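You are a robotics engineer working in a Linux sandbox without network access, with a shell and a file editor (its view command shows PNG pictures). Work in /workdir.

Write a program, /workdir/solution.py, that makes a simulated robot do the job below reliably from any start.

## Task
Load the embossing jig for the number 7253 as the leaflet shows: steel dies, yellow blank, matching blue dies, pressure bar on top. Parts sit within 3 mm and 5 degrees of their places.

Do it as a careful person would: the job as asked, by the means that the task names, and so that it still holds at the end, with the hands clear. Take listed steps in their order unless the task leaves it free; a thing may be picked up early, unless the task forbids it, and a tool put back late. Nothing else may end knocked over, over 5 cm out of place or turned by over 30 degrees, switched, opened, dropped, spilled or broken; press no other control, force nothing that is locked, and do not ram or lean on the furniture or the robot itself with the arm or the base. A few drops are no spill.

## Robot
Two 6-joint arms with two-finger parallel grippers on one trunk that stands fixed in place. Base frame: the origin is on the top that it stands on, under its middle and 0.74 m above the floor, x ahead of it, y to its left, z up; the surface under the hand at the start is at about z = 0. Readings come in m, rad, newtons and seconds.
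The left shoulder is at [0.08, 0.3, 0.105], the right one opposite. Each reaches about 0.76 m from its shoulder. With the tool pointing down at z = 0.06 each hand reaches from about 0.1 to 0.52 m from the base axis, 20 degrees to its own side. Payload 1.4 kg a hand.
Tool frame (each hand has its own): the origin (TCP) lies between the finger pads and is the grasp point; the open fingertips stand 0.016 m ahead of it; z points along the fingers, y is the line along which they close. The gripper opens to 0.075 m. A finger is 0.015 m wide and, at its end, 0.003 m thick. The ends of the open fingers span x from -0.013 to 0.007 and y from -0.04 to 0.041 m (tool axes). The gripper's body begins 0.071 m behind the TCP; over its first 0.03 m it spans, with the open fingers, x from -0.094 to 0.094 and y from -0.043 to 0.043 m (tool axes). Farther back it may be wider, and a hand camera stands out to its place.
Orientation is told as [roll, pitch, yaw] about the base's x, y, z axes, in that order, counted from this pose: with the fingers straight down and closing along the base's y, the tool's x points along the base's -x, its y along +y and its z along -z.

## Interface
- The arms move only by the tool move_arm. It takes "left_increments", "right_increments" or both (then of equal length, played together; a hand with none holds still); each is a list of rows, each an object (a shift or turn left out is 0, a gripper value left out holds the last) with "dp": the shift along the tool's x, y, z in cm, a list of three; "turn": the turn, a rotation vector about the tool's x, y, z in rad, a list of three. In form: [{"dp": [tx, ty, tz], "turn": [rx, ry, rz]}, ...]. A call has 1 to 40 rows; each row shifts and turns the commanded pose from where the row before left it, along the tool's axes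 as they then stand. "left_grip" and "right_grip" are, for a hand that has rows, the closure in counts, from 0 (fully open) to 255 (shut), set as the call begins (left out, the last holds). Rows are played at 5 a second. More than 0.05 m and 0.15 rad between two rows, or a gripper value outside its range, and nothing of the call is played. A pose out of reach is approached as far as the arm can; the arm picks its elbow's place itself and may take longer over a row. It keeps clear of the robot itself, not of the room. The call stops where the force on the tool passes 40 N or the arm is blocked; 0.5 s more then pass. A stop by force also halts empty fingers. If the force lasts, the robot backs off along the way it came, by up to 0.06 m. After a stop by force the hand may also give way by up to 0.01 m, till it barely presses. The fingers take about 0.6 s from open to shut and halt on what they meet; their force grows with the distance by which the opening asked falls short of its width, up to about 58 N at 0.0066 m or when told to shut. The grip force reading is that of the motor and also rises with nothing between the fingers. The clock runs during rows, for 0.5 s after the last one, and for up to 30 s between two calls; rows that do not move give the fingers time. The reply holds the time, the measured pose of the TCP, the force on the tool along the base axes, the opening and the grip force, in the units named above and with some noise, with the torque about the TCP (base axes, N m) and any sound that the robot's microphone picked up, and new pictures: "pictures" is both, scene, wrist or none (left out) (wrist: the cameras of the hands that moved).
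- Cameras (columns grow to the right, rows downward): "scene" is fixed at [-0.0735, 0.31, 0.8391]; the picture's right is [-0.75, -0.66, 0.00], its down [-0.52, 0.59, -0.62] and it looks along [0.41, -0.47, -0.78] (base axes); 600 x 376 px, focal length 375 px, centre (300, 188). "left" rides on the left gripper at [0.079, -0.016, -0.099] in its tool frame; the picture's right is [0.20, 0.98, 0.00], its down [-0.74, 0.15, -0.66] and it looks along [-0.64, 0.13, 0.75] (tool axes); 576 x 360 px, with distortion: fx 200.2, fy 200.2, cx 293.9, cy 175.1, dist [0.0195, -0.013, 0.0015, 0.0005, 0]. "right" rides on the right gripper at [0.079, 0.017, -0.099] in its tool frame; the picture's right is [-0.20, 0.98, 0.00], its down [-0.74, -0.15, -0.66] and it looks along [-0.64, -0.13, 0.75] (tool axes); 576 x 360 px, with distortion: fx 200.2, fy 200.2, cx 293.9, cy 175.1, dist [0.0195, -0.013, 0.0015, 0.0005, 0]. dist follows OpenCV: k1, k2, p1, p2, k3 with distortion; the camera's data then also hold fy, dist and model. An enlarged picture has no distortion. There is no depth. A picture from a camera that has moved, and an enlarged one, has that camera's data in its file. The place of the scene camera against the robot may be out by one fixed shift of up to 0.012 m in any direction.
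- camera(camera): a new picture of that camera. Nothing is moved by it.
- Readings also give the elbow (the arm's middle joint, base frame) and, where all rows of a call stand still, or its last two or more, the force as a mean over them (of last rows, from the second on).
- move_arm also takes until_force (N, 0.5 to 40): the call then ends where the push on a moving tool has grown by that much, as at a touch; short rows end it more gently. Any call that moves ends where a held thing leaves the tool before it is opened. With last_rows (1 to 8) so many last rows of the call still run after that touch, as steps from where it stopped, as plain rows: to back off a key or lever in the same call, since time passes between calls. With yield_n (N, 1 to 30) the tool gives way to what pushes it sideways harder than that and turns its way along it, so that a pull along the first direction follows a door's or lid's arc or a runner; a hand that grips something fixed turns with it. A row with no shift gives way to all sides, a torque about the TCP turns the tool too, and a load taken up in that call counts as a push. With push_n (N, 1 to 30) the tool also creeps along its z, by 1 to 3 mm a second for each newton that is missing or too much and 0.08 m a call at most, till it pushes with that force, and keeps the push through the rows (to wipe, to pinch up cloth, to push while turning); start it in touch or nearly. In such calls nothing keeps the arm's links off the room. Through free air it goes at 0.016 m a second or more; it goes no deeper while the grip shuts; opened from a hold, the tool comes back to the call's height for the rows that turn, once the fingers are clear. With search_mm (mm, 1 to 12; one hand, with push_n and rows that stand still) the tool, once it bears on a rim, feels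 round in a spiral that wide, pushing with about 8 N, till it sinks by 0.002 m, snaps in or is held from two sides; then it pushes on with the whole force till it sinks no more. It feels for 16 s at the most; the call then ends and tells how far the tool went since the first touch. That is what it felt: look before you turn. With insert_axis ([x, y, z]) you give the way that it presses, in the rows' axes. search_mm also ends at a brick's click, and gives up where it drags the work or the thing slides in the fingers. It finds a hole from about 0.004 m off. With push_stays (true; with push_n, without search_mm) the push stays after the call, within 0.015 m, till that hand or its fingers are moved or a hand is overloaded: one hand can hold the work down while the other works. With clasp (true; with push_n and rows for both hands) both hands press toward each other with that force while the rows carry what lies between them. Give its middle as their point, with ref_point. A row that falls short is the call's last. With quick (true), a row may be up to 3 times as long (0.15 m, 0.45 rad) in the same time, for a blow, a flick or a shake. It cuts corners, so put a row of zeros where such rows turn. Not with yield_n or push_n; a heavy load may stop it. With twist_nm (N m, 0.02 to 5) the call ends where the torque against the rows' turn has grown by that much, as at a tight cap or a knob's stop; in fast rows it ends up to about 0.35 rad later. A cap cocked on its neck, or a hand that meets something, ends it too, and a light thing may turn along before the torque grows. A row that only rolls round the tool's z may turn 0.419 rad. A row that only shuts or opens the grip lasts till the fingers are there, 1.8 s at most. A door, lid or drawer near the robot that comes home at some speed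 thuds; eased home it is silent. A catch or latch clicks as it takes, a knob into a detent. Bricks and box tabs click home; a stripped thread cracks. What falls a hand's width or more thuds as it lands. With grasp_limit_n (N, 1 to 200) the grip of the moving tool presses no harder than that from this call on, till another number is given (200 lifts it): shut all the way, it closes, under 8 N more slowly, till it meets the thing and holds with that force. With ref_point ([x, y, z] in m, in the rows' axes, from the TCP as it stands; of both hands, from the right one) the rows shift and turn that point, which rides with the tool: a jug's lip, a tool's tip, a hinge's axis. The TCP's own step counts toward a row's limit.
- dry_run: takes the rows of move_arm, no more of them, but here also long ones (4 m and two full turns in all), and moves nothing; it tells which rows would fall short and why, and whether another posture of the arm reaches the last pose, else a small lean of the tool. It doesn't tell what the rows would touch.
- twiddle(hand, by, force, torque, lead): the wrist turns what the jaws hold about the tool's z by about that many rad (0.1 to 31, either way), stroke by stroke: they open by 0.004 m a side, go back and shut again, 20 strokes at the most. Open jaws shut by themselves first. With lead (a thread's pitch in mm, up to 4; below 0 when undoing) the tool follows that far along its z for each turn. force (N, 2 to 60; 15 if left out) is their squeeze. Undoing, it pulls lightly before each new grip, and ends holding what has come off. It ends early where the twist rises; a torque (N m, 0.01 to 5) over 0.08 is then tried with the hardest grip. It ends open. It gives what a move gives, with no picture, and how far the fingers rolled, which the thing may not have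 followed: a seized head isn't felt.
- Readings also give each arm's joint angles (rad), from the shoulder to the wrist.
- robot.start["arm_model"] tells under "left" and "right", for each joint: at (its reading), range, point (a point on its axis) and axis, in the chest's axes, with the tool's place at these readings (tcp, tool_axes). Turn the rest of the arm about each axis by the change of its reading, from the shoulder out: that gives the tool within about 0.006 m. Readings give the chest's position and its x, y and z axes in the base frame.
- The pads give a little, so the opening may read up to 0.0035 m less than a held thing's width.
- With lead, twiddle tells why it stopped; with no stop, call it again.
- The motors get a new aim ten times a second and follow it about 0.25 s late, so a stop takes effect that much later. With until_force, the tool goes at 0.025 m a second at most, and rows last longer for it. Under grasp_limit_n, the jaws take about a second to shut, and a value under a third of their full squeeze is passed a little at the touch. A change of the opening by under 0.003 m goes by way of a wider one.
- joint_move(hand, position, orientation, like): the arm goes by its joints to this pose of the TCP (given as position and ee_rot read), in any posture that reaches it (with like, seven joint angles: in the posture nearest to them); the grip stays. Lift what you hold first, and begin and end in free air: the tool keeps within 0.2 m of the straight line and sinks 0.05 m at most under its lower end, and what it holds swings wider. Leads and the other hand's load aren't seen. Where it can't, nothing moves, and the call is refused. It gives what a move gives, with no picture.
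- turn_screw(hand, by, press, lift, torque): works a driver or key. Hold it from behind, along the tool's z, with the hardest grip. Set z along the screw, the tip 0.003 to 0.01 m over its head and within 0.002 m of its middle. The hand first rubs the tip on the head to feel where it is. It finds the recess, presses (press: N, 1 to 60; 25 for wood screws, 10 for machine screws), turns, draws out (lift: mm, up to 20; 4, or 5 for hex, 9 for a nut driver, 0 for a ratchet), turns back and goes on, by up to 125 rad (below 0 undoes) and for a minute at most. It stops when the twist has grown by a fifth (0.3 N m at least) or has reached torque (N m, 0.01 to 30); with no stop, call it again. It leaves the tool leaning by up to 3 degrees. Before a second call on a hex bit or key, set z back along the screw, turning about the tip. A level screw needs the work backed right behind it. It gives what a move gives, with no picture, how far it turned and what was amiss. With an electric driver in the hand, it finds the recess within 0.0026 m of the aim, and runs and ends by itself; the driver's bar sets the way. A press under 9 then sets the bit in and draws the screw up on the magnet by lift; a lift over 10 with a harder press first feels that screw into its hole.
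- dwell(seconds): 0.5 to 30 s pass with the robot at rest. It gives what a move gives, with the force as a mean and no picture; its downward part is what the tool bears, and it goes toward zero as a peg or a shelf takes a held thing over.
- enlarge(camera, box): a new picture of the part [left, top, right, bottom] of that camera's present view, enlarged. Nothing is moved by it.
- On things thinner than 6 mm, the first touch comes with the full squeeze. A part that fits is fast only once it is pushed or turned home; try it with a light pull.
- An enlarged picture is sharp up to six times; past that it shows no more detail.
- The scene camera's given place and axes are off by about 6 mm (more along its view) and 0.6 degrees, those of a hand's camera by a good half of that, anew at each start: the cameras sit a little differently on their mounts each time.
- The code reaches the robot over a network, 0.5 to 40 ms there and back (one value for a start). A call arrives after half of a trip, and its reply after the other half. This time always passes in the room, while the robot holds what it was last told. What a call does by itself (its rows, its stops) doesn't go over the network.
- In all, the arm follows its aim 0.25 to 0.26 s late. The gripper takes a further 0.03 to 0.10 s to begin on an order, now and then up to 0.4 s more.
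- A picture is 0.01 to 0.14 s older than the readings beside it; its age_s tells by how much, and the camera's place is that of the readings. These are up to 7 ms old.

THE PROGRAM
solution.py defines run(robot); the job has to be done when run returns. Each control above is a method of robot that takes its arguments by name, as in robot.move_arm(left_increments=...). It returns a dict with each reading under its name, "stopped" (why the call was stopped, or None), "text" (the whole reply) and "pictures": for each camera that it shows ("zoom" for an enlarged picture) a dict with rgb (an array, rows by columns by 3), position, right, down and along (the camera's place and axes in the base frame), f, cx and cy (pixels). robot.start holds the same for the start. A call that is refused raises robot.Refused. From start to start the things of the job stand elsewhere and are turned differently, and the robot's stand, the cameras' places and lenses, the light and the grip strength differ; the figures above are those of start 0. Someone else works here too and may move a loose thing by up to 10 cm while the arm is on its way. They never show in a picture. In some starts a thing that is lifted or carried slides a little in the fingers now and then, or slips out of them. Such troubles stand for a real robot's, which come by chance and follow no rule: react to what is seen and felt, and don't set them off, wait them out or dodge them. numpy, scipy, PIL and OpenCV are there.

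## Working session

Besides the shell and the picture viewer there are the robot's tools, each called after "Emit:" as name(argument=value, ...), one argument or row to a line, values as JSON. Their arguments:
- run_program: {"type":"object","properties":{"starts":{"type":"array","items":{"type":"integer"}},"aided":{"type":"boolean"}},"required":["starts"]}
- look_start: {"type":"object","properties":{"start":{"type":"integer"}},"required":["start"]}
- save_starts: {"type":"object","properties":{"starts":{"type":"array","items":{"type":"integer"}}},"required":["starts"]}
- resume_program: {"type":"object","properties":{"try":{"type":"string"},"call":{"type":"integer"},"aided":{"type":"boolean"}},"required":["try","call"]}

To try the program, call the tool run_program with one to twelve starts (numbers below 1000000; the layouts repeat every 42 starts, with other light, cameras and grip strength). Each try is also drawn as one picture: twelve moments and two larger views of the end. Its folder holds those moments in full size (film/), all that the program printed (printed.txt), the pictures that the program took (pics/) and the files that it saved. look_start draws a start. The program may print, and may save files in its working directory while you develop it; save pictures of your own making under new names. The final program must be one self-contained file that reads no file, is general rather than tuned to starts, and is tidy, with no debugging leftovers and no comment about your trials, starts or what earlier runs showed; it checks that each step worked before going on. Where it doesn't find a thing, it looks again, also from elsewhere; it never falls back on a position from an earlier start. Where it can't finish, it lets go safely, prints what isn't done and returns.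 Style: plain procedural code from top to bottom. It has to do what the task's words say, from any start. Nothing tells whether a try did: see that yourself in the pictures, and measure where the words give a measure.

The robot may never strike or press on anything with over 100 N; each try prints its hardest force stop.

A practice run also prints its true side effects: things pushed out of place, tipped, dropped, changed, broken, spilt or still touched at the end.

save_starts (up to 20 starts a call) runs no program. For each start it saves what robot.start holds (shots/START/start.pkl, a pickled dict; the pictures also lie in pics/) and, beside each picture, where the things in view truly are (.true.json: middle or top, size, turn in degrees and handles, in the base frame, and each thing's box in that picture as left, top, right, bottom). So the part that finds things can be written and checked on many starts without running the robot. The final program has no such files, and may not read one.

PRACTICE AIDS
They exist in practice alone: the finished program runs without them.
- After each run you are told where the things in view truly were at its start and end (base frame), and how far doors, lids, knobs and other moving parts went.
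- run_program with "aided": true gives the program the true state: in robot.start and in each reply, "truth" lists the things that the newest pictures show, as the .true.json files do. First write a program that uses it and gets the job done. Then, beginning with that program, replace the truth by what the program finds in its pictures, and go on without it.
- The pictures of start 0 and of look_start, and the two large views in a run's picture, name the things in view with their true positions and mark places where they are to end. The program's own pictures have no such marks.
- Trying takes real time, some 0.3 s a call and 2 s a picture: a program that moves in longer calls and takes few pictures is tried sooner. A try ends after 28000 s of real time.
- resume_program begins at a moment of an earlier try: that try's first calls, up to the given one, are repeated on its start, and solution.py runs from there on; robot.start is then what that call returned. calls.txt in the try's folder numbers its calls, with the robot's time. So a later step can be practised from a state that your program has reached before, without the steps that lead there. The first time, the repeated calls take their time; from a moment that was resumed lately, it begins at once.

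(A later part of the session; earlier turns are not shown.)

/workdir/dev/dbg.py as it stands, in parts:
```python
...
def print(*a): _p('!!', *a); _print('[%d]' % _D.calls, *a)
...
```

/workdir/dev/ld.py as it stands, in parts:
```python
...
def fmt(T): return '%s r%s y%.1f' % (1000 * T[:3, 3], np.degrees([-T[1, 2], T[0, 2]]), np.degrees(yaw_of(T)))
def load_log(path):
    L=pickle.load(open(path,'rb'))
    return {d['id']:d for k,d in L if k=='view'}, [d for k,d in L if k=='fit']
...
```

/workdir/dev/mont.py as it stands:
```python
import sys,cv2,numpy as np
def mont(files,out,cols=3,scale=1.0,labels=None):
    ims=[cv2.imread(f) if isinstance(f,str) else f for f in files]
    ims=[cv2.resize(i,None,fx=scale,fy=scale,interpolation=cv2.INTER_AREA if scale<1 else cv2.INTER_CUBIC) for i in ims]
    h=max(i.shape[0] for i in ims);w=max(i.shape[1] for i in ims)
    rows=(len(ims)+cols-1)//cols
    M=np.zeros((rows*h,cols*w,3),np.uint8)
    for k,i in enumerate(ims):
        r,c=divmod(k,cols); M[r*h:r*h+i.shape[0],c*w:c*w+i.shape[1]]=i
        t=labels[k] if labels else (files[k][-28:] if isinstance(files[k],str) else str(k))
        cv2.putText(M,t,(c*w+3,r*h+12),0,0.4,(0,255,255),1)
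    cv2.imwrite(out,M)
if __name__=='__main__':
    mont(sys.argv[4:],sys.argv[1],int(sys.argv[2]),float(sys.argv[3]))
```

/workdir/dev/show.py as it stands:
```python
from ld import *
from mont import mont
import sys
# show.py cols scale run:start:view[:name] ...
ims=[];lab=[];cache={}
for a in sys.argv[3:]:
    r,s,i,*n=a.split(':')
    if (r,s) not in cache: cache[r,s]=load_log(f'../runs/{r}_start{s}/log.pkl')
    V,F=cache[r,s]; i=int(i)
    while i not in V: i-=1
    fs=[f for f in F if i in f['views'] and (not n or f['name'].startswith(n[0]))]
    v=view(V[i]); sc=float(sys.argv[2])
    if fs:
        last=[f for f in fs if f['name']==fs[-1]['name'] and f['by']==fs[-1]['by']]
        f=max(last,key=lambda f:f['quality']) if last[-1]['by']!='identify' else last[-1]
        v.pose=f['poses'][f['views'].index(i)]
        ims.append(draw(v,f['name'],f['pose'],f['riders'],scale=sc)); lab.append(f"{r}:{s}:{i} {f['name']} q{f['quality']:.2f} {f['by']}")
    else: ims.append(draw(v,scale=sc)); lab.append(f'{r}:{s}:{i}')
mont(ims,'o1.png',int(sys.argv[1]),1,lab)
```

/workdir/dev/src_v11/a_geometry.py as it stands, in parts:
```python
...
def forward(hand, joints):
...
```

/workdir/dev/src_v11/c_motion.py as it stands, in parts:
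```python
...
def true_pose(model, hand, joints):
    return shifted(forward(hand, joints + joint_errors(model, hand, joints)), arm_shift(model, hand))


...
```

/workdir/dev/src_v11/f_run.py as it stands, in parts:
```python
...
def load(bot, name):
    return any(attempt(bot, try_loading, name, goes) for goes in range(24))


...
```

```bash
cd /workdir/dev; sed -n '1,/LOAD steel 2/p' ../runs/049_start99/dbg.txt | grep -v thing | cut -c1-170;  sed -n '/LOAD bar/,$p' ../runs/049_start99/dbg.txt | cut -c1-190
```

```text
[  3    6] mount left [  82.5  -14.7 -105.7]
[ 11   17] mount right [  84.    18.9 -105.8]
[ 28   46] calib left [-0.  -0.   0.1 -2.6 -1.2 -0.8  1.1 -0.2] [-10.8   2.9  -1.8] [ 284.7 -156.6    5.2] r[-0.1  0.5] y-166.9
[ 42   73] calib right [-0.7 -0.1  0.7  0.7  1.2  0.2  0.9 -0.2] [ 5.2  1.4 -0.3] [ 290.4 -160.2    5.8] r[-0.2  0.3] y-166.0
[ 81  137] survey found 11
[ 81  137] === LOAD steel 7 call 81
[ 82  139] GRASP steel 7 right cost 2.8 span 32 z-axis [  0.   46.9 -88.3] at [359.8 199.9   0. ] r[ 0. -0.] y-33.6
[ 85  145]  sight [366.4 198.4  -0.1] r[ 0. -0.] y-33.7 TRUE[364 197 z0 y-34 t0] tool [ -8.6 -21.8  58.9] q0.95
[ 88  146]  anchor right  [ 5.2  0.1 11.3] [-0.2  0.8 -2.8  1.3 -0.1  0.2] lower
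[ 90  148]  sight [368.4 196.5   0.6] r[ 0. -0.] y-34.0 TRUE[364 197 z0 y-34 t0] tool [-4.4 -8.8 24.6] q0.88
[ 93  150]  sight [368.3 196.    0.7] r[ 0. -0.] y-34.0 TRUE[364 197 z0 y-34 t0] tool [ 0.2 -6.3 16.8] q0.83
[ 96  155]  held [ 2.1 -0.1 18. ] n [-47.   0. -88.] True w31.5
[ 97  155]  anchor right  [ 3.5  2.5 21.8] [-0.1 -1.2 -0.8 -0.2 -0.1 -0. ] travel
[100  165]  both z [57.8 57.6] rel [-2.  -3.3 41.7] r[0.2 0.2] y0.7 q 0.94 0.67 Fz -2 in [ 2.3 -0.1 17.8] TRUE[363 -141 z63 y-166 t0]
[104  169]  both z [51.5 51.5] rel [ 1.7 -0.2 35.5] r[ 0.1 -0.2] y-0.0 q 0.94 0.68 Fz -2 in [ 2.2 -0.1 17.9] TRUE[360 -145 z56 y-167 t0]
[109  175]  both z [31.7 51.2] rel [-1.3 -3.4 25.6] r[-21.5   0.3] y-0.3 q 0.92 0.52 Fz -1 in [ 5.   0.2 14. ] TRUE[362 -145 z45 y-167 t1]
[112  178]  both z [47.7 47.9] rel [-1.1 -0.4 31.8] r[-0.3  0.2] y-0.0 q 0.87 0.66 Fz -4 in [ 2.3 -0.1 17.8] TRUE[363 -144 z52 y-167 t1]
[116  183]  both z [29.6 48.9] rel [-1.3 -2.9 23.4] r[-21.4   0.4] y-0.3 q 0.89 0.50 Fz -2 in [ 5.   0.1 14.1] TRUE[362 -145 z43 y-167 t1]
[119  186]  both z [49.4 49.6] rel [ 0.   0.5 33.5] r[-0.2  0.2] y-0.5 q 0.93 0.62 Fz -2 in [ 2.3 -0.1 17.8] TRUE[361 -145 z54 y-167 t1]
[124  192]  both z [37.4 56.9] rel [ 2.6 -6.2 31.3] r[-21.5   0.1] y0.3 q 0.91 0.50 Fz 3 in [ 5.2  0.3 13.9] TRUE[358 -144 z50 y-166 t0]
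[126  194] MOVE None ['right hand out of reach, approached as far as the arm can: row 2 (row 2: joint 6 at its end (1 is at the shoulder); short by 0.0 m and 0.087 rad)']
[128  196]  both z [51.2 45.8] rel [-0.1  0.  32.4] r[ 5.9 -0.3] y0.4 q 0.79 0.66 Fz -3 in [ 2.3 -0.1 17.8] TRUE[360 -143 z52 y-166 t5]
[129  197]  anchor right  [ 3.8 -1.4  3. ] [ 4.   6.5 -5.7  9.9 -8.6 -9.9] lower
[133  201]  both z [37.7 57.8] rel [ 1.3 -9.1 31.9] r[-22.2   0.9] y0.8 q 0.91 0.48 Fz 4 in [ 5.2  0.  13.8] TRUE[359 -141 z50 y-166 t2]
[136  205]  both z [45.5 46.4] rel [ 2.4 -4.5 29.9] r[-0.9  0.9] y0.7 q 0.87 0.67 Fz -3 in [ 2.5 -0.1 17.4] TRUE[358 -142 z50 y-166 t1]
[139  209]  both z [37.4 57.2] rel [ 1.5 -6.8 31.5] r[-21.9   0.3] y0.4 q 0.92 0.51 Fz 1 in [ 4.9  0.1 14.2] TRUE[359 -143 z50 y-166 t1]
[142  213]  both z [46.2 46.7] rel [ 2.2 -2.9 30.5] r[-0.5  0.3] y0.5 q 0.86 0.68 Fz -3 in [ 2.5 -0.1 17.4] TRUE[359 -143 z51 y-166 t1]
[145  217]  both z [37.4 57.3] rel [ 1.1 -6.1 31.5] r[-21.9   0.3] y0.3 q 0.92 0.51 Fz 3 in [ 4.9  0.  14.2] TRUE[360 -143 z50 y-166 t1]
[148  221]  both z [47.1 47.7] rel [ 0.6 -2.6 31.4] r[-0.7  0.6] y0.2 q 0.86 0.66 Fz -3 in [ 2.5 -0.1 17.5] TRUE[361 -143 z52 y-166 t1]
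[152  226]  both z [37.3 56.9] rel [ 1.  -4.5 31.3] r[-21.7   0.1] y-0.1 q 0.93 0.52 Fz 4 in [ 4.8  0.1 14.3] TRUE[360 -144 z50 y-167 t1]
[154  229] MOVE None ['right hand out of reach, approached as far as the arm can: row 2 (row 2: joint 6 at its end (1 is at the shoulder); short by 0.002 m and 0.07 rad)'
[156  231]  both z [51.  45.3] rel [-1.2  3.9 32.1] r[ 6.3 -0.8] y-0.7 q 0.80 0.69 Fz -3 in [ 2.4 -0.1 17.7] TRUE[362 -146 z51 y-167 t5]
[157  232]  anchor right  [1.2 2.8 3.3] [ 4.3  6.2 -5.6  9.6 -8.1 -9.5] pass_tops
[160  237]  both z [24.5 42.9] rel [-1.4 -2.7 17.8] r[-20.3  -0.2] y0.0 q 0.85 0.51 Fz -2 in [ 4.9  0.1 14.3] TRUE[362 -144 z38 y-166 t1]
[163  241]  both z [45.2 44.3] rel [-1.1 -0.8 28.8] r[ 1.  -0.6] y-0.0 q 0.86 0.65 Fz -5 in [ 2.4 -0.1 17.7] TRUE[362 -143 z50 y-166 t1]
[166  245]  both z [31.6 50.6] rel [-1.  -2.9 25.2] r[-21.    0.8] y-0.1 q 0.88 0.51 Fz -2 in [ 4.9  0.  14.2] TRUE[362 -145 z45 y-166 t1]
[167  251] !! The steel 7 does not find its way over the pins.
[169  257]  held [ 2.4 -0.1 17.6] n [-47.  -0. -88.] True w31.5
[172  264]  both z [62.7 63.5] rel [ 2.2 -3.9 47.1] r[-0.8  0.1] y0.0 q 0.95 0.67 Fz -1 in [ 2.8 -0.1 17.1] TRUE[359 -142 z67 y-167 t1]
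[178  272]  both z [50.3 50. ] rel [ 1.4  1.2 34.1] r[0.4 0.1] y0.0 q 0.93 0.68 Fz -2 in [ 2.3 -0.1 17.7] TRUE[361 -146 z55 y-166 t0]
[183  279]  both z [28.6 47.7] rel [-1.5 -2.4 22.3] r[-21.   -0.1] y-0.1 q 0.89 0.51 Fz -2 in [ 4.8  0.1 14.3] TRUE[362 -145 z42 y-167 t0]
[186  284]  both z [47.3 47.5] rel [-1.8 -0.8 31.4] r[-0.2 -0.2] y-0.0 q 0.87 0.65 Fz -2 in [ 2.4 -0.1 17.7] TRUE[363 -144 z52 y-167 t1]
[189  290]  both z [29.6 48.9] rel [-0.9 -2.8 23.4] r[-21.3  -0.1] y-0.2 q 0.89 0.51 Fz -2 in [ 4.8  0.  14.3] TRUE[362 -145 z43 y-167 t1]
[192  295]  both z [49.3 49.4] rel [-0.2 -0.  33.3] r[-0.2 -0.2] y-0.2 q 0.91 0.66 Fz -4 in [ 2.4 -0.1 17.7] TRUE[362 -145 z54 y-167 t1]
[197  304]  both z [31.3 50.8] rel [-0.7 -3.6 25.2] r[-21.5   0.3] y-0.4 q 0.90 0.52 Fz -2 in [ 5.   0.2 14.1] TRUE[362 -145 z44 y-167 t1]
[200  310]  both z [47.7 47.8] rel [-0.8 -0.2 31.7] r[-0.1  0.1] y-0.5 q 0.87 0.66 Fz -3 in [ 2.3 -0.1 17.7] TRUE[363 -144 z52 y-167 t1]
[204  317]  both z [37.3 56.7] rel [ 1.2 -2.5 31.2] r[-21.5   0.3] y0.1 q 0.93 0.51 Fz 3 in [ 4.9  0.  14.2] TRUE[361 -147 z50 y-167 t0]
[207  321]  both z [49.  49.1] rel [-0.7  0.6 33.1] r[-0.1  0.6] y0.1 q 0.93 0.69 Fz -3 in [ 2.3 -0.1 17.7] TRUE[363 -145 z54 y-166 t1]
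[212  326]  both z [37.3 56.6] rel [ 2.  -2.7 31.1] r[-21.3  -0.1] y0.1 q 0.93 0.50 Fz 5 in [ 5.1  0.3 14.1] TRUE[360 -147 z50 y-166 t0]
[215  330]  both z [47.5 47.2] rel [ 2.   0.9 31.3] r[ 0.3 -0.1] y0.1 q 0.86 0.67 Fz -2 in [ 2.3 -0.1 17.8] TRUE[360 -146 z52 y-166 t0]
[218  334]  both z [37.2 56.6] rel [ 0.9 -3.6 31.1] r[-21.4   0.3] y-0.0 q 0.92 0.49 Fz 2 in [ 5.1  0.3 14. ] TRUE[361 -146 z50 y-167 t0]
[220  336] MOVE None ['right hand out of reach, approached as far as the arm can: row 2 (row 2: joint 6 at its end (1 is at the shoulder); short by 0.002 m and 0.07 rad)'
[222  339]  both z [52.1 46.3] rel [-1.7  3.  33.2] r[ 6.4 -0.2] y-0.1 q 0.81 0.69 Fz -3 in [ 2.3 -0.1 17.8] TRUE[363 -145 z52 y-166 t6]
[223  339]  anchor right  [0.3 2.5 3.8] [ 4.4  6.2 -5.6  9.9 -8.1 -9.9] lower
[227  343]  both z [37.1 56.8] rel [ 1.4 -6.9 31.1] r[-21.7   0.8] y1.1 q 0.91 0.50 Fz 3 in [ 4.5  0.1 14.6] TRUE[359 -142 z50 y-165 t1]
[230  346]  both z [47.  47.5] rel [ 3.5 -3.8 31.2] r[-0.6  0.8] y1.1 q 0.85 0.68 Fz -4 in [ 2.5 -0.1 17.5] TRUE[357 -142 z51 y-165 t1]
[233  350]  both z [37.5 57.5] rel [ 2.2 -8.6 31.7] r[-22.1  -0. ] y0.8 q 0.90 0.50 Fz 1 in [ 5.  0. 14.] TRUE[358 -141 z50 y-166 t1]
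[236  353]  both z [47.  48.1] rel [ 1.5 -5.7 31.6] r[-1.2  0.3] y0.7 q 0.86 0.68 Fz -3 in [ 2.7 -0.1 17.3] TRUE[359 -140 z51 y-166 t1]
[240  358]  both z [29.1 48.8] rel [-1.1 -2.6 23.1] r[-21.7   0. ] y-0.1 q 0.90 0.53 Fz -1 in [ 4.5  0.1 14.6] TRUE[362 -145 z42 y-167 t1]
[241  359] !! The steel 7 does not find its way over the pins.
[243  362]  held [ 2.3 -0.1 17.8] n [-47.  -0. -88.] True w31.5
[244  363]  anchor right  [ 0.4 -2.5  7.8] [ 0.1 -0.9 -0.4  0.4 -0.7 -0.1] travel
[247  367]  both z [57.  57.7] rel [ 0.9 -4.3 41.3] r[-0.8 -0.2] y0.0 q 0.94 0.69 Fz -2 in [ 2.4 -0.1 17.6] TRUE[360 -141 z61 y-167 t1]
[251  371]  both z [51.9 52. ] rel [ 1.9  0.5 35.9] r[-0.1 -0.4] y-0.2 q 0.92 0.69 Fz -2 in [ 2.2 -0.2 17.8] TRUE[360 -146 z57 y-167 t1]
[256  376]  both z [37.  56.3] rel [ 0.6 -2.1 30.8] r[-21.3   0.3] y0.1 q 0.93 0.52 Fz 4 in [ 4.5 -0.1 14.7] TRUE[362 -146 z50 y-167 t0]
[258  378] MOVE None ['right hand out of reach, approached as far as the arm can: row 2 (row 2: joint 6 at its end (1 is at the shoulder); short by 0.002 m and 0.07 rad)'
[260  380]  both z [51.6 45.6] rel [-4.6  5.7 32.6] r[6.6 0. ] y-0.3 q 0.81 0.68 Fz -3 in [ 2.3 -0.1 17.8] TRUE[366 -147 z51 y-167 t6]
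[261  381]  anchor right  [0.1 3.5 3.7] [ 4.4  6.5 -6.  10.2 -8.  -9.9] lower
[265  385]  both z [37.1 56.8] rel [ 0.9 -6.4 31.1] r[-21.7   0.7] y0.9 q 0.91 0.49 Fz 3 in [ 4.4 -0.1 14.8] TRUE[360 -142 z50 y-166 t1]
[268  388]  both z [46.1 46.5] rel [ 2.3 -3.5 30.3] r[-0.5  0.6] y0.8 q 0.86 0.66 Fz -3 in [ 2.4 -0.1 17.7] TRUE[359 -142 z51 y-166 t1]
[271  392]  both z [37.3 57.2] rel [ 2.4 -7.8 31.4] r[-22.    0.3] y0.7 q 0.92 0.51 Fz 3 in [ 4.4 -0.  14.7] TRUE[358 -141 z50 y-166 t1]
[274  397]  both z [47.7 48.9] rel [ 1.6 -6.5 32.3] r[-1.3  0.7] y0.5 q 0.86 0.65 Fz -4 in [ 2.6 -0.1 17.4] TRUE[359 -139 z52 y-166 t2]
[278  401]  both z [37.2 57. ] rel [ 1.3 -4.9 31.3] r[-21.8  -0.2] y0.1 q 0.93 0.51 Fz 5 in [ 4.7  0.1 14.4] TRUE[360 -144 z50 y-167 t1]
[281  405]  both z [46.7 47.1] rel [ 2.  -1.2 30.9] r[-0.4 -0.2] y0.1 q 0.88 0.67 Fz -3 in [ 2.5 -0.1 17.5] TRUE[360 -144 z51 y-167 t1]
[284  408]  both z [37.1 56.7] rel [ 1.1 -3.3 31.1] r[-21.7  -0.1] y-0.0 q 0.91 0.51 Fz 4 in [ 4.5  0.2 14.6] TRUE[361 -145 z50 y-167 t1]
[286  409] MOVE None ['right hand out of reach, approached as far as the arm can: row 2 (row 2: joint 6 at its end (1 is at the shoulder); short by 0.002 m and 0.07 rad)'
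[288  412]  both z [52.3 46.5] rel [-2.4  5.5 33.3] r[ 6.4 -0.7] y-0.8 q 0.80 0.72 Fz -2 in [ 2.3 -0.1 17.8] TRUE[364 -148 z52 y-167 t6]
[289  412]  anchor right  [0.8 3.2 4.4] [ 4.3  6.1 -5.7  9.8 -8.  -9.5] lower
[293  417]  both z [29.9 48.7] rel [-1.3 -2.5 23.5] r[-20.7   0.3] y0.2 q 0.88 0.50 Fz -1 in [ 4.6  0.1 14.6] TRUE[362 -144 z44 y-166 t1]
[296  420]  both z [47.  47.3] rel [ 0.9 -2.2 31.1] r[-0.3 -0.1] y0.2 q 0.88 0.66 Fz -3 in [ 2.5 -0.1 17.5] TRUE[361 -143 z52 y-166 t1]
[299  424]  both z [36.8 56.3] rel [ 0.1 -5.3 30.7] r[-21.5  -0.1] y0.3 q 0.92 0.53 Fz 4 in [ 4.8  0.2 14.3] TRUE[360 -143 z50 y-166 t1]
[301  426] MOVE None ['right hand out of reach, approached as far as the arm can: row 2 (row 2: joint 6 at its end (1 is at the shoulder); short by 0.002 m and 0.087 rad)
[303  428]  both z [51.4 46.5] rel [-1.3 -0.9 32.9] r[ 5.4 -0.2] y-0.4 q 0.78 0.67 Fz -3 in [ 2.4 -0.1 17.7] TRUE[361 -142 z53 y-167 t5]
[304  428]  anchor right  [0.9 0.3 3.8] [ 4.2  6.3 -5.9 10.2 -7.9 -9.8] lower
[308  432]  both z [36.5 56.2] rel [-0.1 -8.9 30.5] r[-21.7   0.6] y0.8 q 0.91 0.52 Fz 3 in [ 4.4 -0.1 14.8] TRUE[360 -139 z50 y-166 t2]
[311  435]  both z [39.6 59.5] rel [ 2.9 -9.6 33.7] r[-21.9   0. ] y1.0 q 0.86 0.64 Fz -4 in [ 3.4 -0.1 13.3] TRUE[357 -139 z50 y-166 t2]
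[312  436] MOVE None ['right hand out of reach, approached as far as the arm can: row 2 (row 2: joint 6 at its end (1 is at the shoulder); short by 0.001 m and 0.07 rad)'
[313  437]  anchor right  [ 5.1 -2.6  2.6] [ 3.5  6.5 -6.   9.8 -7.8 -9.4] lower
[314  437] MOVE None ['right hand out of reach, approached as far as the arm can: row 1 (row 1: joint 6 at its end (1 is at the shoulder); short by 0.001 m and 0.07 rad)'
[315  438]  anchor right  [ 4.3 -2.2 -3.6] [ 3.6  6.8 -5.1  8.7 -7.8 -9.2] lower
[316  439] MOVE None ['right hand out of reach, approached as far as the arm can: row 1 (row 1: joint 6 at its end (1 is at the shoulder); short by 0.002 m and 0.087 rad)
[317  439]  anchor right  [ 4.3 -2.4 -5.2] [ 3.6  6.8 -4.9  8.5 -7.8 -9.2] pass_tops
[320  444]  both z [39.1 49.6] rel [-1.8 -4.8 28.5] r[-11.5  -1.5] y2.1 q 0.80 0.54 Fz 1 in [ 4.9 -0.1 11.5] TRUE[363 -143 z41 y-164 t8]
[321  446] !! The steel 7 does not find its way over the pins.
[322  446]  anchor right  [-3.5  9.7  4.4] [ 4.   3.1 -2.8  5.1 -5.1 -8.2] lift
[324  450]  held [ 2.3 -0.2 17.8] n [-48.   0. -88.] True w31.4
[327  459]  held [ 2.2 -0.2 17.9] n [-48.   0. -88.] True w31.2
[336  469]  aside
[337  470] GRASP steel 7 right cost 0.0 span 32 z-axis [   0.    0. -100.] at [260.2 -60.1   0. ] r[ 0. -0.] y-89.6
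[339  473]  sight [260.4 -61.7   0.8] r[ 0. -0.] y-89.3 TRUE[261 -63 z0 y-89 t0] tool [-2.3 -2.  60.1] q0.99
[345  477]  sight [260.4 -60.7   0.6] r[ 0. -0.] y-89.3 TRUE[261 -63 z0 y-89 t0] tool [ 0.5 -1.9 38. ] q0.99
[350  480]  sight [260.4 -60.7   0.4] r[ 0. -0.] y-89.3 TRUE[261 -63 z0 y-89 t0] tool [-0.3 -1.  21.4] q0.97
[352  482]  sight [259.7 -60.1   0.3] r[ 0. -0.] y-89.0 TRUE[261 -63 z0 y-89 t0] tool [ 0.9 -2.2 18.4] q0.96
[355  487]  held [-2.6 -0.2 18.7] n [  -0.    0. -100.] True w31.5
[358  495]  both z [62.7 61.8] rel [ 3.8  1.4 46.3] r[ 1.  -0.3] y0.4 q 0.94 0.99 Fz -2 in [-2.6 -0.2 18.7] TRUE[358 -147 z67 y-166 t1]
[364  500]  both z [52.1 52.3] rel [ 0.2 -0.3 36.2] r[-0.2  0. ] y-0.3 q 0.94 0.98 Fz -2 in [-2.6 -0.1 18.7] TRUE[361 -144 z57 y-167 t1]
[370  507]  both z [37.8 37.5] rel [-0.3 -0.3 21.7] r[0.3 0.2] y0.0 q 0.92 0.91 Fz -2 in [-2.   0.  18.2] TRUE[362 -145 z42 y-167 t0]
[375  513]  both z [16. 16.] rel [-0.3 -0.  -0. ] r[0.  0.3] y0.0 q 0.94 0.95 Fz 1 in [-2.7 -0.2 18.9] TRUE[362 -144 z21 y-166 t1]
[380  520] SEATED steel 7 [-0.3 -0.5  0.2] r[-0.7 -0.3] y-0.0 q0.96 jig [ 289.2 -159.9    5.2] r[0.4 0.3] y-166.4 TRUE[289 -162 z0 y-167 t0]
[380  520] === LOAD steel 2 call 380
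[731 1007] === LOAD bar call 731
[731 1007] DRAG bar right [ 0.  -3.7 29.4] shift [25.   0.2  0. ] at [ 463.5 -253.5    0. ] r[ 0. -0.] y0.6
[734 1012]  sight [ 468.2 -253.6   -2.9] r[ 0. -0.] y0.1 TRUE[467 -254 z0 y-90 t0] tool [  -4.9 -109.2  104.9] q0.89
[744 1022] MOVE stopped in row 15 (right hand): the force on the tool passed its limit at 40 N (the readings are from after the stop); the commanded pose is now the measured one ['stopped in
[744 1022] !! The right arm was stopped: stopped in row 15 (right hand): the force on the tool passed its limit at 40 n (the readings are from after the stop); the commanded pose is now the 
[745 1023]  anchor right  [16.2 -2.  -5.7] [-0.1  0.1  0.1 -0.3  0.1  0. ] lift
[749 1028]  NEAR right bar [ 468.  -256.4   -0.6] r[-0.1  1.2] y0.5 tilt 1 TRUE[468 -254 z0 y-89 t0] q0.99
[750 1028] GRASP bar right cost 0.4 span 18 z-axis [  0.   17.4 -98.5] at [ 468.  -256.4   -0.6] r[-0.1  1.2] y0.5
[752 1030]  sight [ 469.7 -259.6   -2.1] r[ 0. -0.] y0.7 TRUE[468 -254 z0 y-89 t0] tool [ -3.2 -99.3  89.5] q0.87
[754 1032]  sight [ 469.8 -250.8   -1.8] r[ 0. -0.] y0.7 TRUE[468 -254 z0 y-89 t0] tool [  0.  -11.5  53.6] q1.00
[759 1035]  sight [ 469.9 -251.3   -2.2] r[ 0. -0.] y0.7 TRUE[468 -254 z0 y-89 t0] tool [-0.1  1.7 37.3] q1.00
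[764 1037]  sight [ 469.7 -252.7   -2.1] r[ 0. -0.] y0.6 TRUE[468 -254 z0 y-89 t0] tool [ 0.6  1.7 20. ] q1.00
[769 1042]  held [ 4.8 -0.2 17.8] n [-18.  -0. -98.] True w17.6
[770 1043]  anchor right  [ 6.7  1.  15.1] [ 0.  -0.3 -1.1  0.5 -0.   0.1] travel
[775 1050]  both z [71.8 78.7] rel [ 1.6 -2.3 28.2] r[-1.7 -0.2] y0.1 q 0.91 0.99 Fz -4 in [ 4.8 -0.1 17.5] TRUE[286 -164 z75 y-166 t2]
[780 1054]  both z [69.6 72.5] rel [ 1.2 -2.2 24. ] r[-0.7  0.1] y-0.1 q 0.91 0.98 Fz -4 in [ 4.8 -0.1 17.3] TRUE[286 -164 z73 y-167 t1]
[787 1061]  both z [57.9 59.1] rel [ 0.   0.6 11.5] r[-0.3 -0.1] y-0.0 q 0.91 1.00 Fz -4 in [ 4.8 -0.2 17.8] TRUE[288 -162 z63 y-167 t1]
[793 1070]  both z [47.3 46.1] rel [-0.2  0.7 -0.3] r[ 0.3 -0.2] y0.1 q 0.91 0.99 Fz -1 in [ 4.8 -0.2 17.5] TRUE[288 -162 z52 y-167 t1]
[798 1077] SEATED bar [-0.   0.2 -0.6] r[0.  0.3] y0.0 q1.00 jig [ 289.3 -160.     5.4] r[-0.3 -0. ] y-166.5 TRUE[289 -162 z0 y-167 t0]
[800 1081] !! The jig is loaded.
[800 1081] end
```

```bash
cd /workdir/dev; cat > aa2.py <<'E'
from ld import *
import sys
L=pickle.load(open('../runs/%s_start%s/log.pkl'%tuple(sys.argv[1:3]),'rb'))
d,c=pickle.load(open('../runs/%s_start%s/state_end.pkl'%tuple(sys.argv[1:3]),'rb'))
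for k,e in L:
    if k=='move' and int(sys.argv[3])<=e['id']<=int(sys.argv[4]): print(e['id'],e['by'],e['hand'],e['rows'],'w %.1f'%(1000*e['w']),e['F'],'at',1000*true_pose(d['model'],e['hand'],e['q'])[:3,3],'cmd-at',1000*(forward(e['hand'],e['cmd'])-forward(e['hand'],e['q']))[:3,3])
E
python3 aa2.py 049 99 733 746; python3 show.py 2 0.9 049:99:103:steel 049:99:108:steel 049:99:111:steel 049:99:115:steel 049:70:575:bar 049:70:577:bar
```

```text
733 travel right 41 w 74.6 [-3.0, 0.5, -0.3] at [ 463.5 -362.7  101.9] cmd-at [ 2.3 -2.  -2.4]
735 travel right 11 w 0.0 [0.1, -0.3, 0.9] at [ 469.3 -258.9   58.2] cmd-at [-1.9  1.  -7.5]
736 lower right 2 w 0.0 [1.5, -0.6, 0.2] at [ 468.2 -257.7   51.7] cmd-at [-1.   1.1 -1.1]
737 lower right 2 w 0.0 [3.3, 0.5, 1.2] at [ 468.3 -256.9   44.2] cmd-at [-1.2  0.6  0. ]
738 lower right 2 w 0.0 [0.7, 0.4, 0.1] at [ 468.1 -257.2   39.9] cmd-at [-2.1  0.3 -6.9]
739 lower right 2 w 0.0 [1.7, -0.3, 1.5] at [ 467.5 -257.2   30.9] cmd-at [-1.6  0.  -5.2]
740 sink right 5 w 0.0 [0.1, -0.5, 3.9] at [ 468.2 -256.9   26.5] cmd-at [-1.9 -0.1 -9.2]
741 sink right 5 w 0.0 [-1.4, -0.2, 6.2] at [ 468.1 -256.9   26.3] cmd-at [ -1.8  -0.5 -13.4]
742 sink right 7 w 0.0 [-0.2, -0.7, 8.7] at [ 468.1 -257.1   26. ] cmd-at [ -1.8  -0.7 -18.3]
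743 drag right 13 w 0.0 [-5.2, -0.7, 7.8] at [ 474.6 -258.    25.7] cmd-at [ 25.    0.6 -17.2]
744 drag right 15 w 0.0 [2.4, 0.4, -0.1] at [ 498.3 -255.5   13.6] cmd-at [16.2 -2.  -5.7]
746 lift right 11 w 0.0 [2.6, 0.8, 0.4] at [ 488.8 -256.5   70.4] cmd-at [-2.5 -0.9  4.5]
```

View /workdir/dev/o1.png

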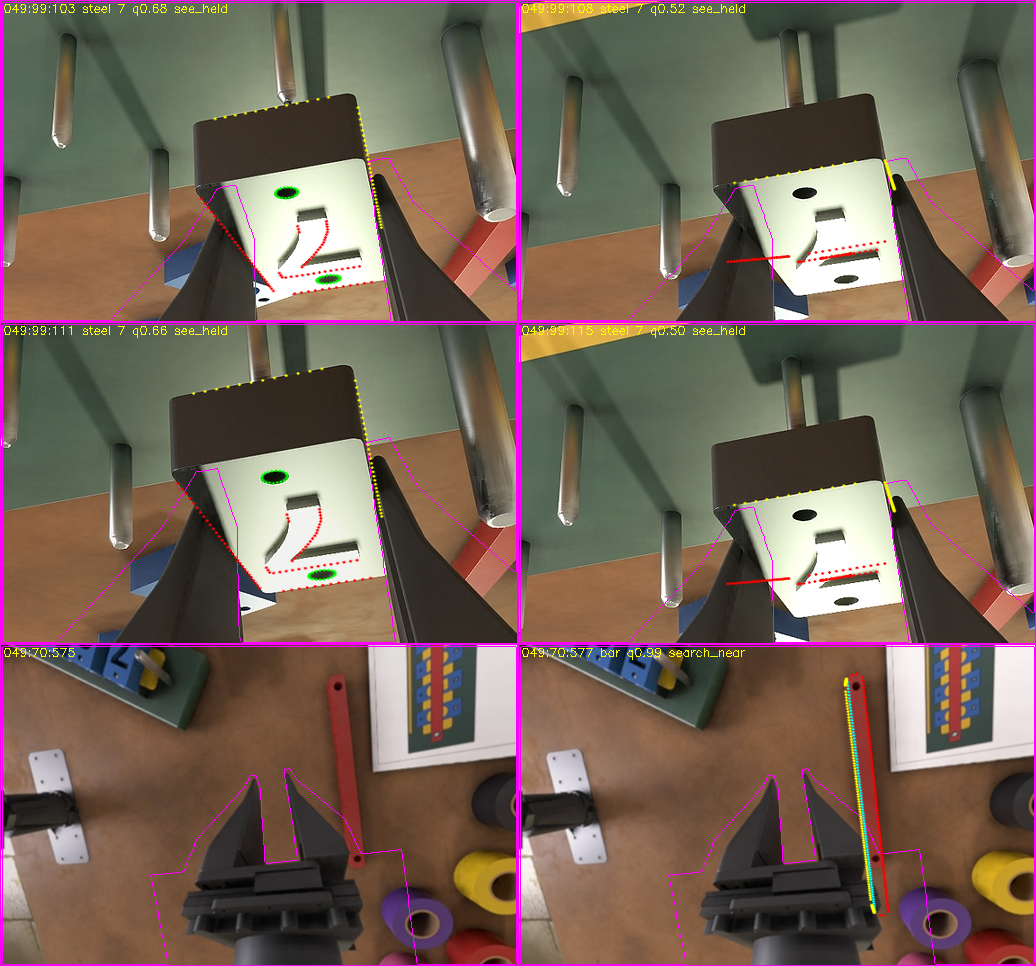

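```bash
cd /workdir/dev; cat > aa5.py <<'E'
from ld import *
import sys
V,F=load_log('../runs/%s_start%s/log.pkl'%tuple(sys.argv[1:3]))
for i in map(int,sys.argv[3:]):
    fs=[f for f in F if f['views'][0]==i]
    for f in sorted(fs,key=lambda f:-f['quality'])[:16]: print(i,[k for k,g in enumerate(fs) if g is f][0],f['name'],'q%.2f'%f['quality'],fmt(f['pose']),'from',fmt(f['guess']))
E
python3 aa5.py 049 99 108 115;python3 aa5.py 049 70 576 577;  sed -n '/LOAD steel 7/,/LOAD steel 2/p' ../runs/049_start63/dbg.txt | tail -22 | cut -c1-190
```

```text
108 0 jig q0.92 [ 286.8 -160.1    5.8] r[0.2 0.8] y-166.2 from [ 287.9 -161.1    5.6] r[-0.1  0.9] y-166.5
108 9 steel 7 q0.52 [ 360.6 -138.8   46.5] r[21.1  5.6] y-166.6 from [ 360.2 -137.9   43.3] r[16.6  4.6] y-166.5
108 6 steel 7 q0.45 [ 361.5 -143.7   47.8] r[-6.6 -0.9] y-166.5 from [ 362.  -145.3   45.5] r[-8.2 -1.4] y-166.5
108 8 steel 7 q0.36 [ 361.9 -146.1   45.9] r[-18.1  -3.8] y-166.5 from [ 362.5 -147.5   47. ] r[-16.3  -3.3] y-166.5
108 7 steel 7 q0.35 [ 360.2 -138.2   44.6] r[13.4  3.7] y-166.6 from [ 360.8 -140.5   43.6] r[8.5 2.6] y-166.5
108 5 steel 7 q0.33 [ 362.  -147.3   38.7] r[3.9 1.5] y-166.5 from [ 361.9 -145.2   40. ] r[0.2 0.6] y-166.5
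108 3 steel 7 q0.30 [ 361.3 -143.3   45.2] r[-1.6  0.2] y-166.5 from [ 361.4 -143.    44.4] r[0.2 0.6] y-166.5
108 4 steel 7 q0.30 [ 361.3 -143.3   45.2] r[-1.6  0.2] y-166.5 from [ 361.4 -143.    44.4] r[0.2 0.6] y-166.5
108 10 steel 7 q0.27 [ 362.8 -149.5   50.7] r[-27.3  -6. ] y-166.4 from [ 363.2 -150.1   49.5] r[-26.6  -5.8] y-166.5
108 11 steel 7 q0.27 [ 359.  -134.5   42.6] r[25.7  6.7] y-166.7 from [ 359.3 -134.4   43.4] r[26.9  7. ] y-166.5
108 1 steel 7 q0.27 [ 361.3 -143.2   45.2] r[-1.6  0.2] y-166.5 from [ 361.4 -143.    44.4] r[0.2 0.6] y-166.5
108 2 steel 7 q0.26 [ 361.3 -143.2   45.2] r[-1.6  0.2] y-166.5 from [ 361.4 -142.8   44.4] r[0.3 0.7] y-166.5
115 0 jig q0.89 [ 285.9 -159.2    6.4] r[0.4 0.8] y-166.1 from [ 287.6 -160.8    5.7] r[-0.   0.9] y-166.5
115 9 steel 7 q0.50 [ 359.8 -138.3   44.9] r[21.2  5.5] y-166.5 from [ 359.4 -137.3   41.7] r[16.7  4.5] y-166.4
115 8 steel 7 q0.43 [ 361.5 -147.2   43.8] r[-16.7  -3.5] y-166.3 from [ 361.8 -146.9   45.4] r[-16.2  -3.5] y-166.4
115 7 steel 7 q0.36 [ 360.  -140.3   41. ] r[9.8 2.9] y-166.5 from [ 360.  -139.9   42.1] r[8.6 2.5] y-166.4
115 6 steel 7 q0.36 [ 360.6 -142.6   46.2] r[-7.2 -1.2] y-166.4 from [ 361.2 -144.7   43.9] r[-8.1 -1.5] y-166.4
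115 5 steel 7 q0.34 [ 360.9 -145.    37.8] r[3.5 1.3] y-166.4 from [ 361.2 -144.6   38.4] r[0.3 0.5] y-166.4
115 2 steel 7 q0.30 [ 360.6 -142.7   43.5] r[-1.4  0.1] y-166.3 from [ 360.6 -142.3   42.8] r[0.3 0.5] y-166.4
115 3 steel 7 q0.28 [ 360.6 -142.7   43.5] r[-1.4  0.1] y-166.4 from [ 360.6 -142.4   42.8] r[0.3 0.5] y-166.4
115 4 steel 7 q0.28 [ 360.6 -142.7   43.5] r[-1.4  0.1] y-166.4 from [ 360.6 -142.4   42.8] r[0.3 0.5] y-166.4
115 1 steel 7 q0.26 [ 360.6 -142.7   43.5] r[-1.4  0.1] y-166.4 from [ 360.6 -142.4   42.8] r[0.3 0.5] y-166.4
115 11 steel 7 q0.25 [ 358.4 -134.    41.1] r[25.9  6.7] y-166.7 from [ 358.6 -133.8   41.9] r[26.9  6.9] y-166.4
115 10 steel 7 q0.22 [ 362.2 -149.4   50.1] r[-26.7  -6.1] y-166.4 from [ 362.4 -149.5   47.9] r[-26.5  -6. ] y-166.4
576 12 bar q0.92 [ 531.4 -312.3   15. ] r[ 0.  -9.6] y2.6 from [ 526.7 -305.1   18.1] r[-6.8 -0.4] y3.0
576 17 bar q0.91 [ 514.2 -328.9   49.5] r[-2.6 56.8] y-1.1 from [ 519.7 -304.6   25. ] r[-3.  57.2] y-87.0
576 21 bar q0.90 [ 514.2 -329.    49.8] r[-2.6 56.8] y-1.7 from [ 515.7 -320.6   43. ] r[-3.  57.2] y3.0
576 28 bar q0.90 [ 530.1 -314.6   19.7] r[  0.  -11.7] y2.6 from [ 522.6 -318.5   36.2] r[14.2  0.7] y3.0
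576 20 bar q0.90 [ 529.5 -315.5   21.9] r[ -0.2 -12.5] y2.6 from [ 522.7 -320.3   36. ] r[-0.  0.] y3.0
576 22 bar q0.90 [ 529.6 -315.6   21.9] r[ -0.1 -12.6] y2.6 from [ 522.7 -321.1   36.1] r[-6.8 -0.4] y3.0
576 26 bar q0.90 [ 529.6 -315.3   21.5] r[ -0.2 -12.4] y2.6 from [ 522.8 -322.    36.2] r[-14.2  -0.7] y3.0
576 2 bar q0.90 [ 529.2 -316.2   23.2] r[ -0.1 -13.2] y2.6 from [ 532.7 -293.1    0.1] r[-6.8 -0.4] y3.0
576 10 bar q0.90 [ 529.3 -316.1   22.8] r[  0. -13.] y2.6 from [ 526.7 -304.3   18. ] r[-0.  0.] y3.0
576 0 bar q0.90 [ 526.  -273.9   27.6] r[  0.3 -15.1] y2.7 from [ 532.7 -292.3    0. ] r[-0.  0.] y3.0
576 24 bar q0.89 [ 529.  -316.8   24.2] r[  0.3 -13.6] y2.7 from [ 522.6 -319.4   36.1] r[6.8 0.4] y3.0
576 4 bar q0.88 [ 534.8 -304.     0.9] r[-0.7 -1.6] y2.5 from [ 532.6 -291.4    0.1] r[6.8 0.4] y3.0
576 27 bar q0.88 [ 505.8 -310.7   71.4] r[-2.6 55.3] y0.9 from [ 515.7 -320.6   43. ] r[-3.  57.2] y-87.0
576 8 bar q0.87 [ 534.8 -304.     0.9] r[-0.7 -1.6] y2.4 from [ 532.6 -290.5    0.2] r[14.2  0.7] y3.0
576 16 bar q0.87 [ 534.8 -304.     0.9] r[-0.7 -1.6] y2.4 from [ 526.8 -306.    18.2] r[-14.2  -0.7] y3.0
576 6 bar q0.87 [ 534.9 -304.     0.9] r[-0.7 -1.6] y2.5 from [ 532.8 -294.     0.2] r[-14.2  -0.7] y3.0
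577 12 bar q0.99 [ 513.9 -330.1   51.2] r[-2.7 56.7] y2.7 from [ 513.2 -309.6   49.8] r[-2.4 56.8] y-6.4
577 10 bar q0.99 [ 514.  -330.1   50.8] r[-2.7 56.7] y3.5 from [ 513.4 -312.3   49.6] r[-2.6 56.8] y-1.8
577 13 bar q0.99 [ 514.1 -329.8   50.6] r[-2.7 56.7] y2.8 from [ 513.3 -309.7   49.7] r[-2.5 56.8] y-5.3
577 2 bar q0.91 [ 530.2 -315.    20.1] r[  0.2 -11.9] y2.7 from [ 530.1 -314.6   19.7] r[  0.  -11.7] y2.6
577 3 bar q0.91 [ 529.8 -315.5   21.7] r[ -0.1 -12.5] y2.6 from [ 529.5 -315.5   21.9] r[ -0.2 -12.5] y2.6
577 4 bar q0.91 [ 529.7 -315.5   21.8] r[ -0.2 -12.5] y2.6 from [ 529.6 -315.6   21.9] r[ -0.1 -12.6] y2.6
577 5 bar q0.91 [ 529.8 -315.5   21.6] r[ -0.1 -12.4] y2.6 from [ 529.6 -315.3   21.5] r[ -0.2 -12.4] y2.6
577 7 bar q0.91 [ 529.6 -315.7   22.3] r[ -0.2 -12.7] y2.6 from [ 529.3 -316.1   22.8] r[  0. -13.] y2.6
577 6 bar q0.91 [ 529.5 -316.    22.7] r[ -0.2 -12.8] y2.6 from [ 529.2 -316.2   23.2] r[ -0.1 -13.2] y2.6
577 8 bar q0.91 [ 529.4 -316.1   22.8] r[ -0.1 -12.9] y2.6 from [ 529.  -316.8   24.2] r[  0.3 -13.6] y2.7
577 1 bar q0.88 [ 513.6 -330.2   52. ] r[-2.6 56.7] y0.2 from [ 514.2 -329.    49.8] r[-2.6 56.8] y-1.7
577 9 bar q0.87 [ 513.6 -330.3   51.9] r[-2.6 56.7] y0.3 from [ 518.5 -322.1   36.6] r[-2.8 57.2] y9.8
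577 0 bar q0.87 [ 513.5 -330.5   52.2] r[-2.6 56.7] y0.6 from [ 514.2 -328.9   49.5] r[-2.6 56.8] y-1.1
577 11 bar q0.84 [ 513.  -329.5   53.4] r[-2.5 56.7] y-5.1 from [ 513.7 -318.6   49.8] r[-2.5 56.8] y-3.5
[207  336]  sight [684.2 369.7  -0.8] r[ 0. -0.] y108.6 TRUE[684 360 z0 y109 t0] tool [-2.9  8.5 17.6] q0.58
[209  338]  sight [684.1 369.4  -0.9] r[ 0. -0.] y108.7 TRUE[684 360 z0 y109 t0] tool [ 1.   7.2 17.3] q0.64
[212  342]  held [ 7.2  0.3 16.4] n [-63.  -0. -78.] True w31.0
[215  349]  held [ 6.1  0.4 17.8] n [-63.  -0. -78.] True w31.0
[225  359]  aside
[226  360] GRASP steel 7 left cost 0.0 span 32 z-axis [   0.    0. -100.] at [533.5 391.9   0. ] r[0. 0.] y-180.0
[228  365]  sight [534.8 391.6   0.3] r[0. 0.] y179.9 TRUE[535 387 z0 y179 t0] tool [-0.2 -6.1 69.1] q0.98
[235  368]  sight [534.9 389.7   0.9] r[0. 0.] y179.7 TRUE[535 387 z0 y179 t0] tool [ 0.3 -3.3 35.8] q0.98
[240  373]  sight [534.6 389.    0.5] r[0. 0.] y179.7 TRUE[535 387 z0 y179 t0] tool [ 0.2 -2.8 22.4] q0.99
[242  374]  sight [534.7 389.1   0.3] r[0. 0.] y179.7 TRUE[535 387 z0 y179 t0] tool [-1.1 -2.3 20.2] q0.98
[245  378]  held [-2.1  0.2 20.1] n [   0.    0. -100.] True w31.3
[246  379]  anchor left  [3.5 0.8 7.8] [ 0.  -0.2 -1.2  0.6 -0.   0.1] travel
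[249  383]  both z [53.4 53.7] rel [-0.3  3.2 37.5] r[-0.4 -1.2] y-0.5 q 0.92 0.98 Fz -2 in [-2.1  0.2 20.3] TRUE[395 241 z58 y-153 t1]
[252  386]  both z [49.2 49.5] rel [ 1.5  1.  33.4] r[-0.3 -0.8] y-0.3 q 0.92 0.97 Fz -3 in [-2.1  0.2 20.3] TRUE[393 242 z54 y-152 t1]
[257  390]  both z [40.4 40.1] rel [-0.3  0.3 24.2] r[0.3 0.4] y-0.2 q 0.92 0.95 Fz -1 in [-2.2  0.2 20.5] TRUE[394 243 z45 y-152 t1]
[265  398]  both z [16.2 15.9] rel [-0.5 -0.   0.1] r[0.3 0.6] y0.2 q 0.92 0.91 Fz -2 in [-2.3  0.3 20.6] TRUE[394 244 z21 y-152 t1]
[270  404] !! The steel 7 does not sit in its place.
[274  420]  NEAR left steel 7 [395.4 244.9  21.1] r[-0.7  0.6] y-151.2 tilt 1 TRUE[394 244 z21 y-152 t0] q0.50
[275  422] GRASP steel 7 left cost 7.2 span 32 z-axis [ -0.  -17.4 -98.5] at [395.4 244.9  21.1] r[-0.7  0.6] y-151.2
[277  424]  sight [394.2 244.4  21.7] r[-0.2  0.4] y-151.3 TRUE[394 244 z21 y-152 t0] tool [-1.5 -1.1 66.7] q0.73
[279  426] SEATED steel 7 [-0.4 -0.   0.2] r[0.  0.4] y0.1 q0.84 jig [328.1 208.7   5.6] r[-0.1  0.1] y-151.8 TRUE[327 209 z0 y-152 t0]
[279  426] === LOAD steel 2 call 279
```

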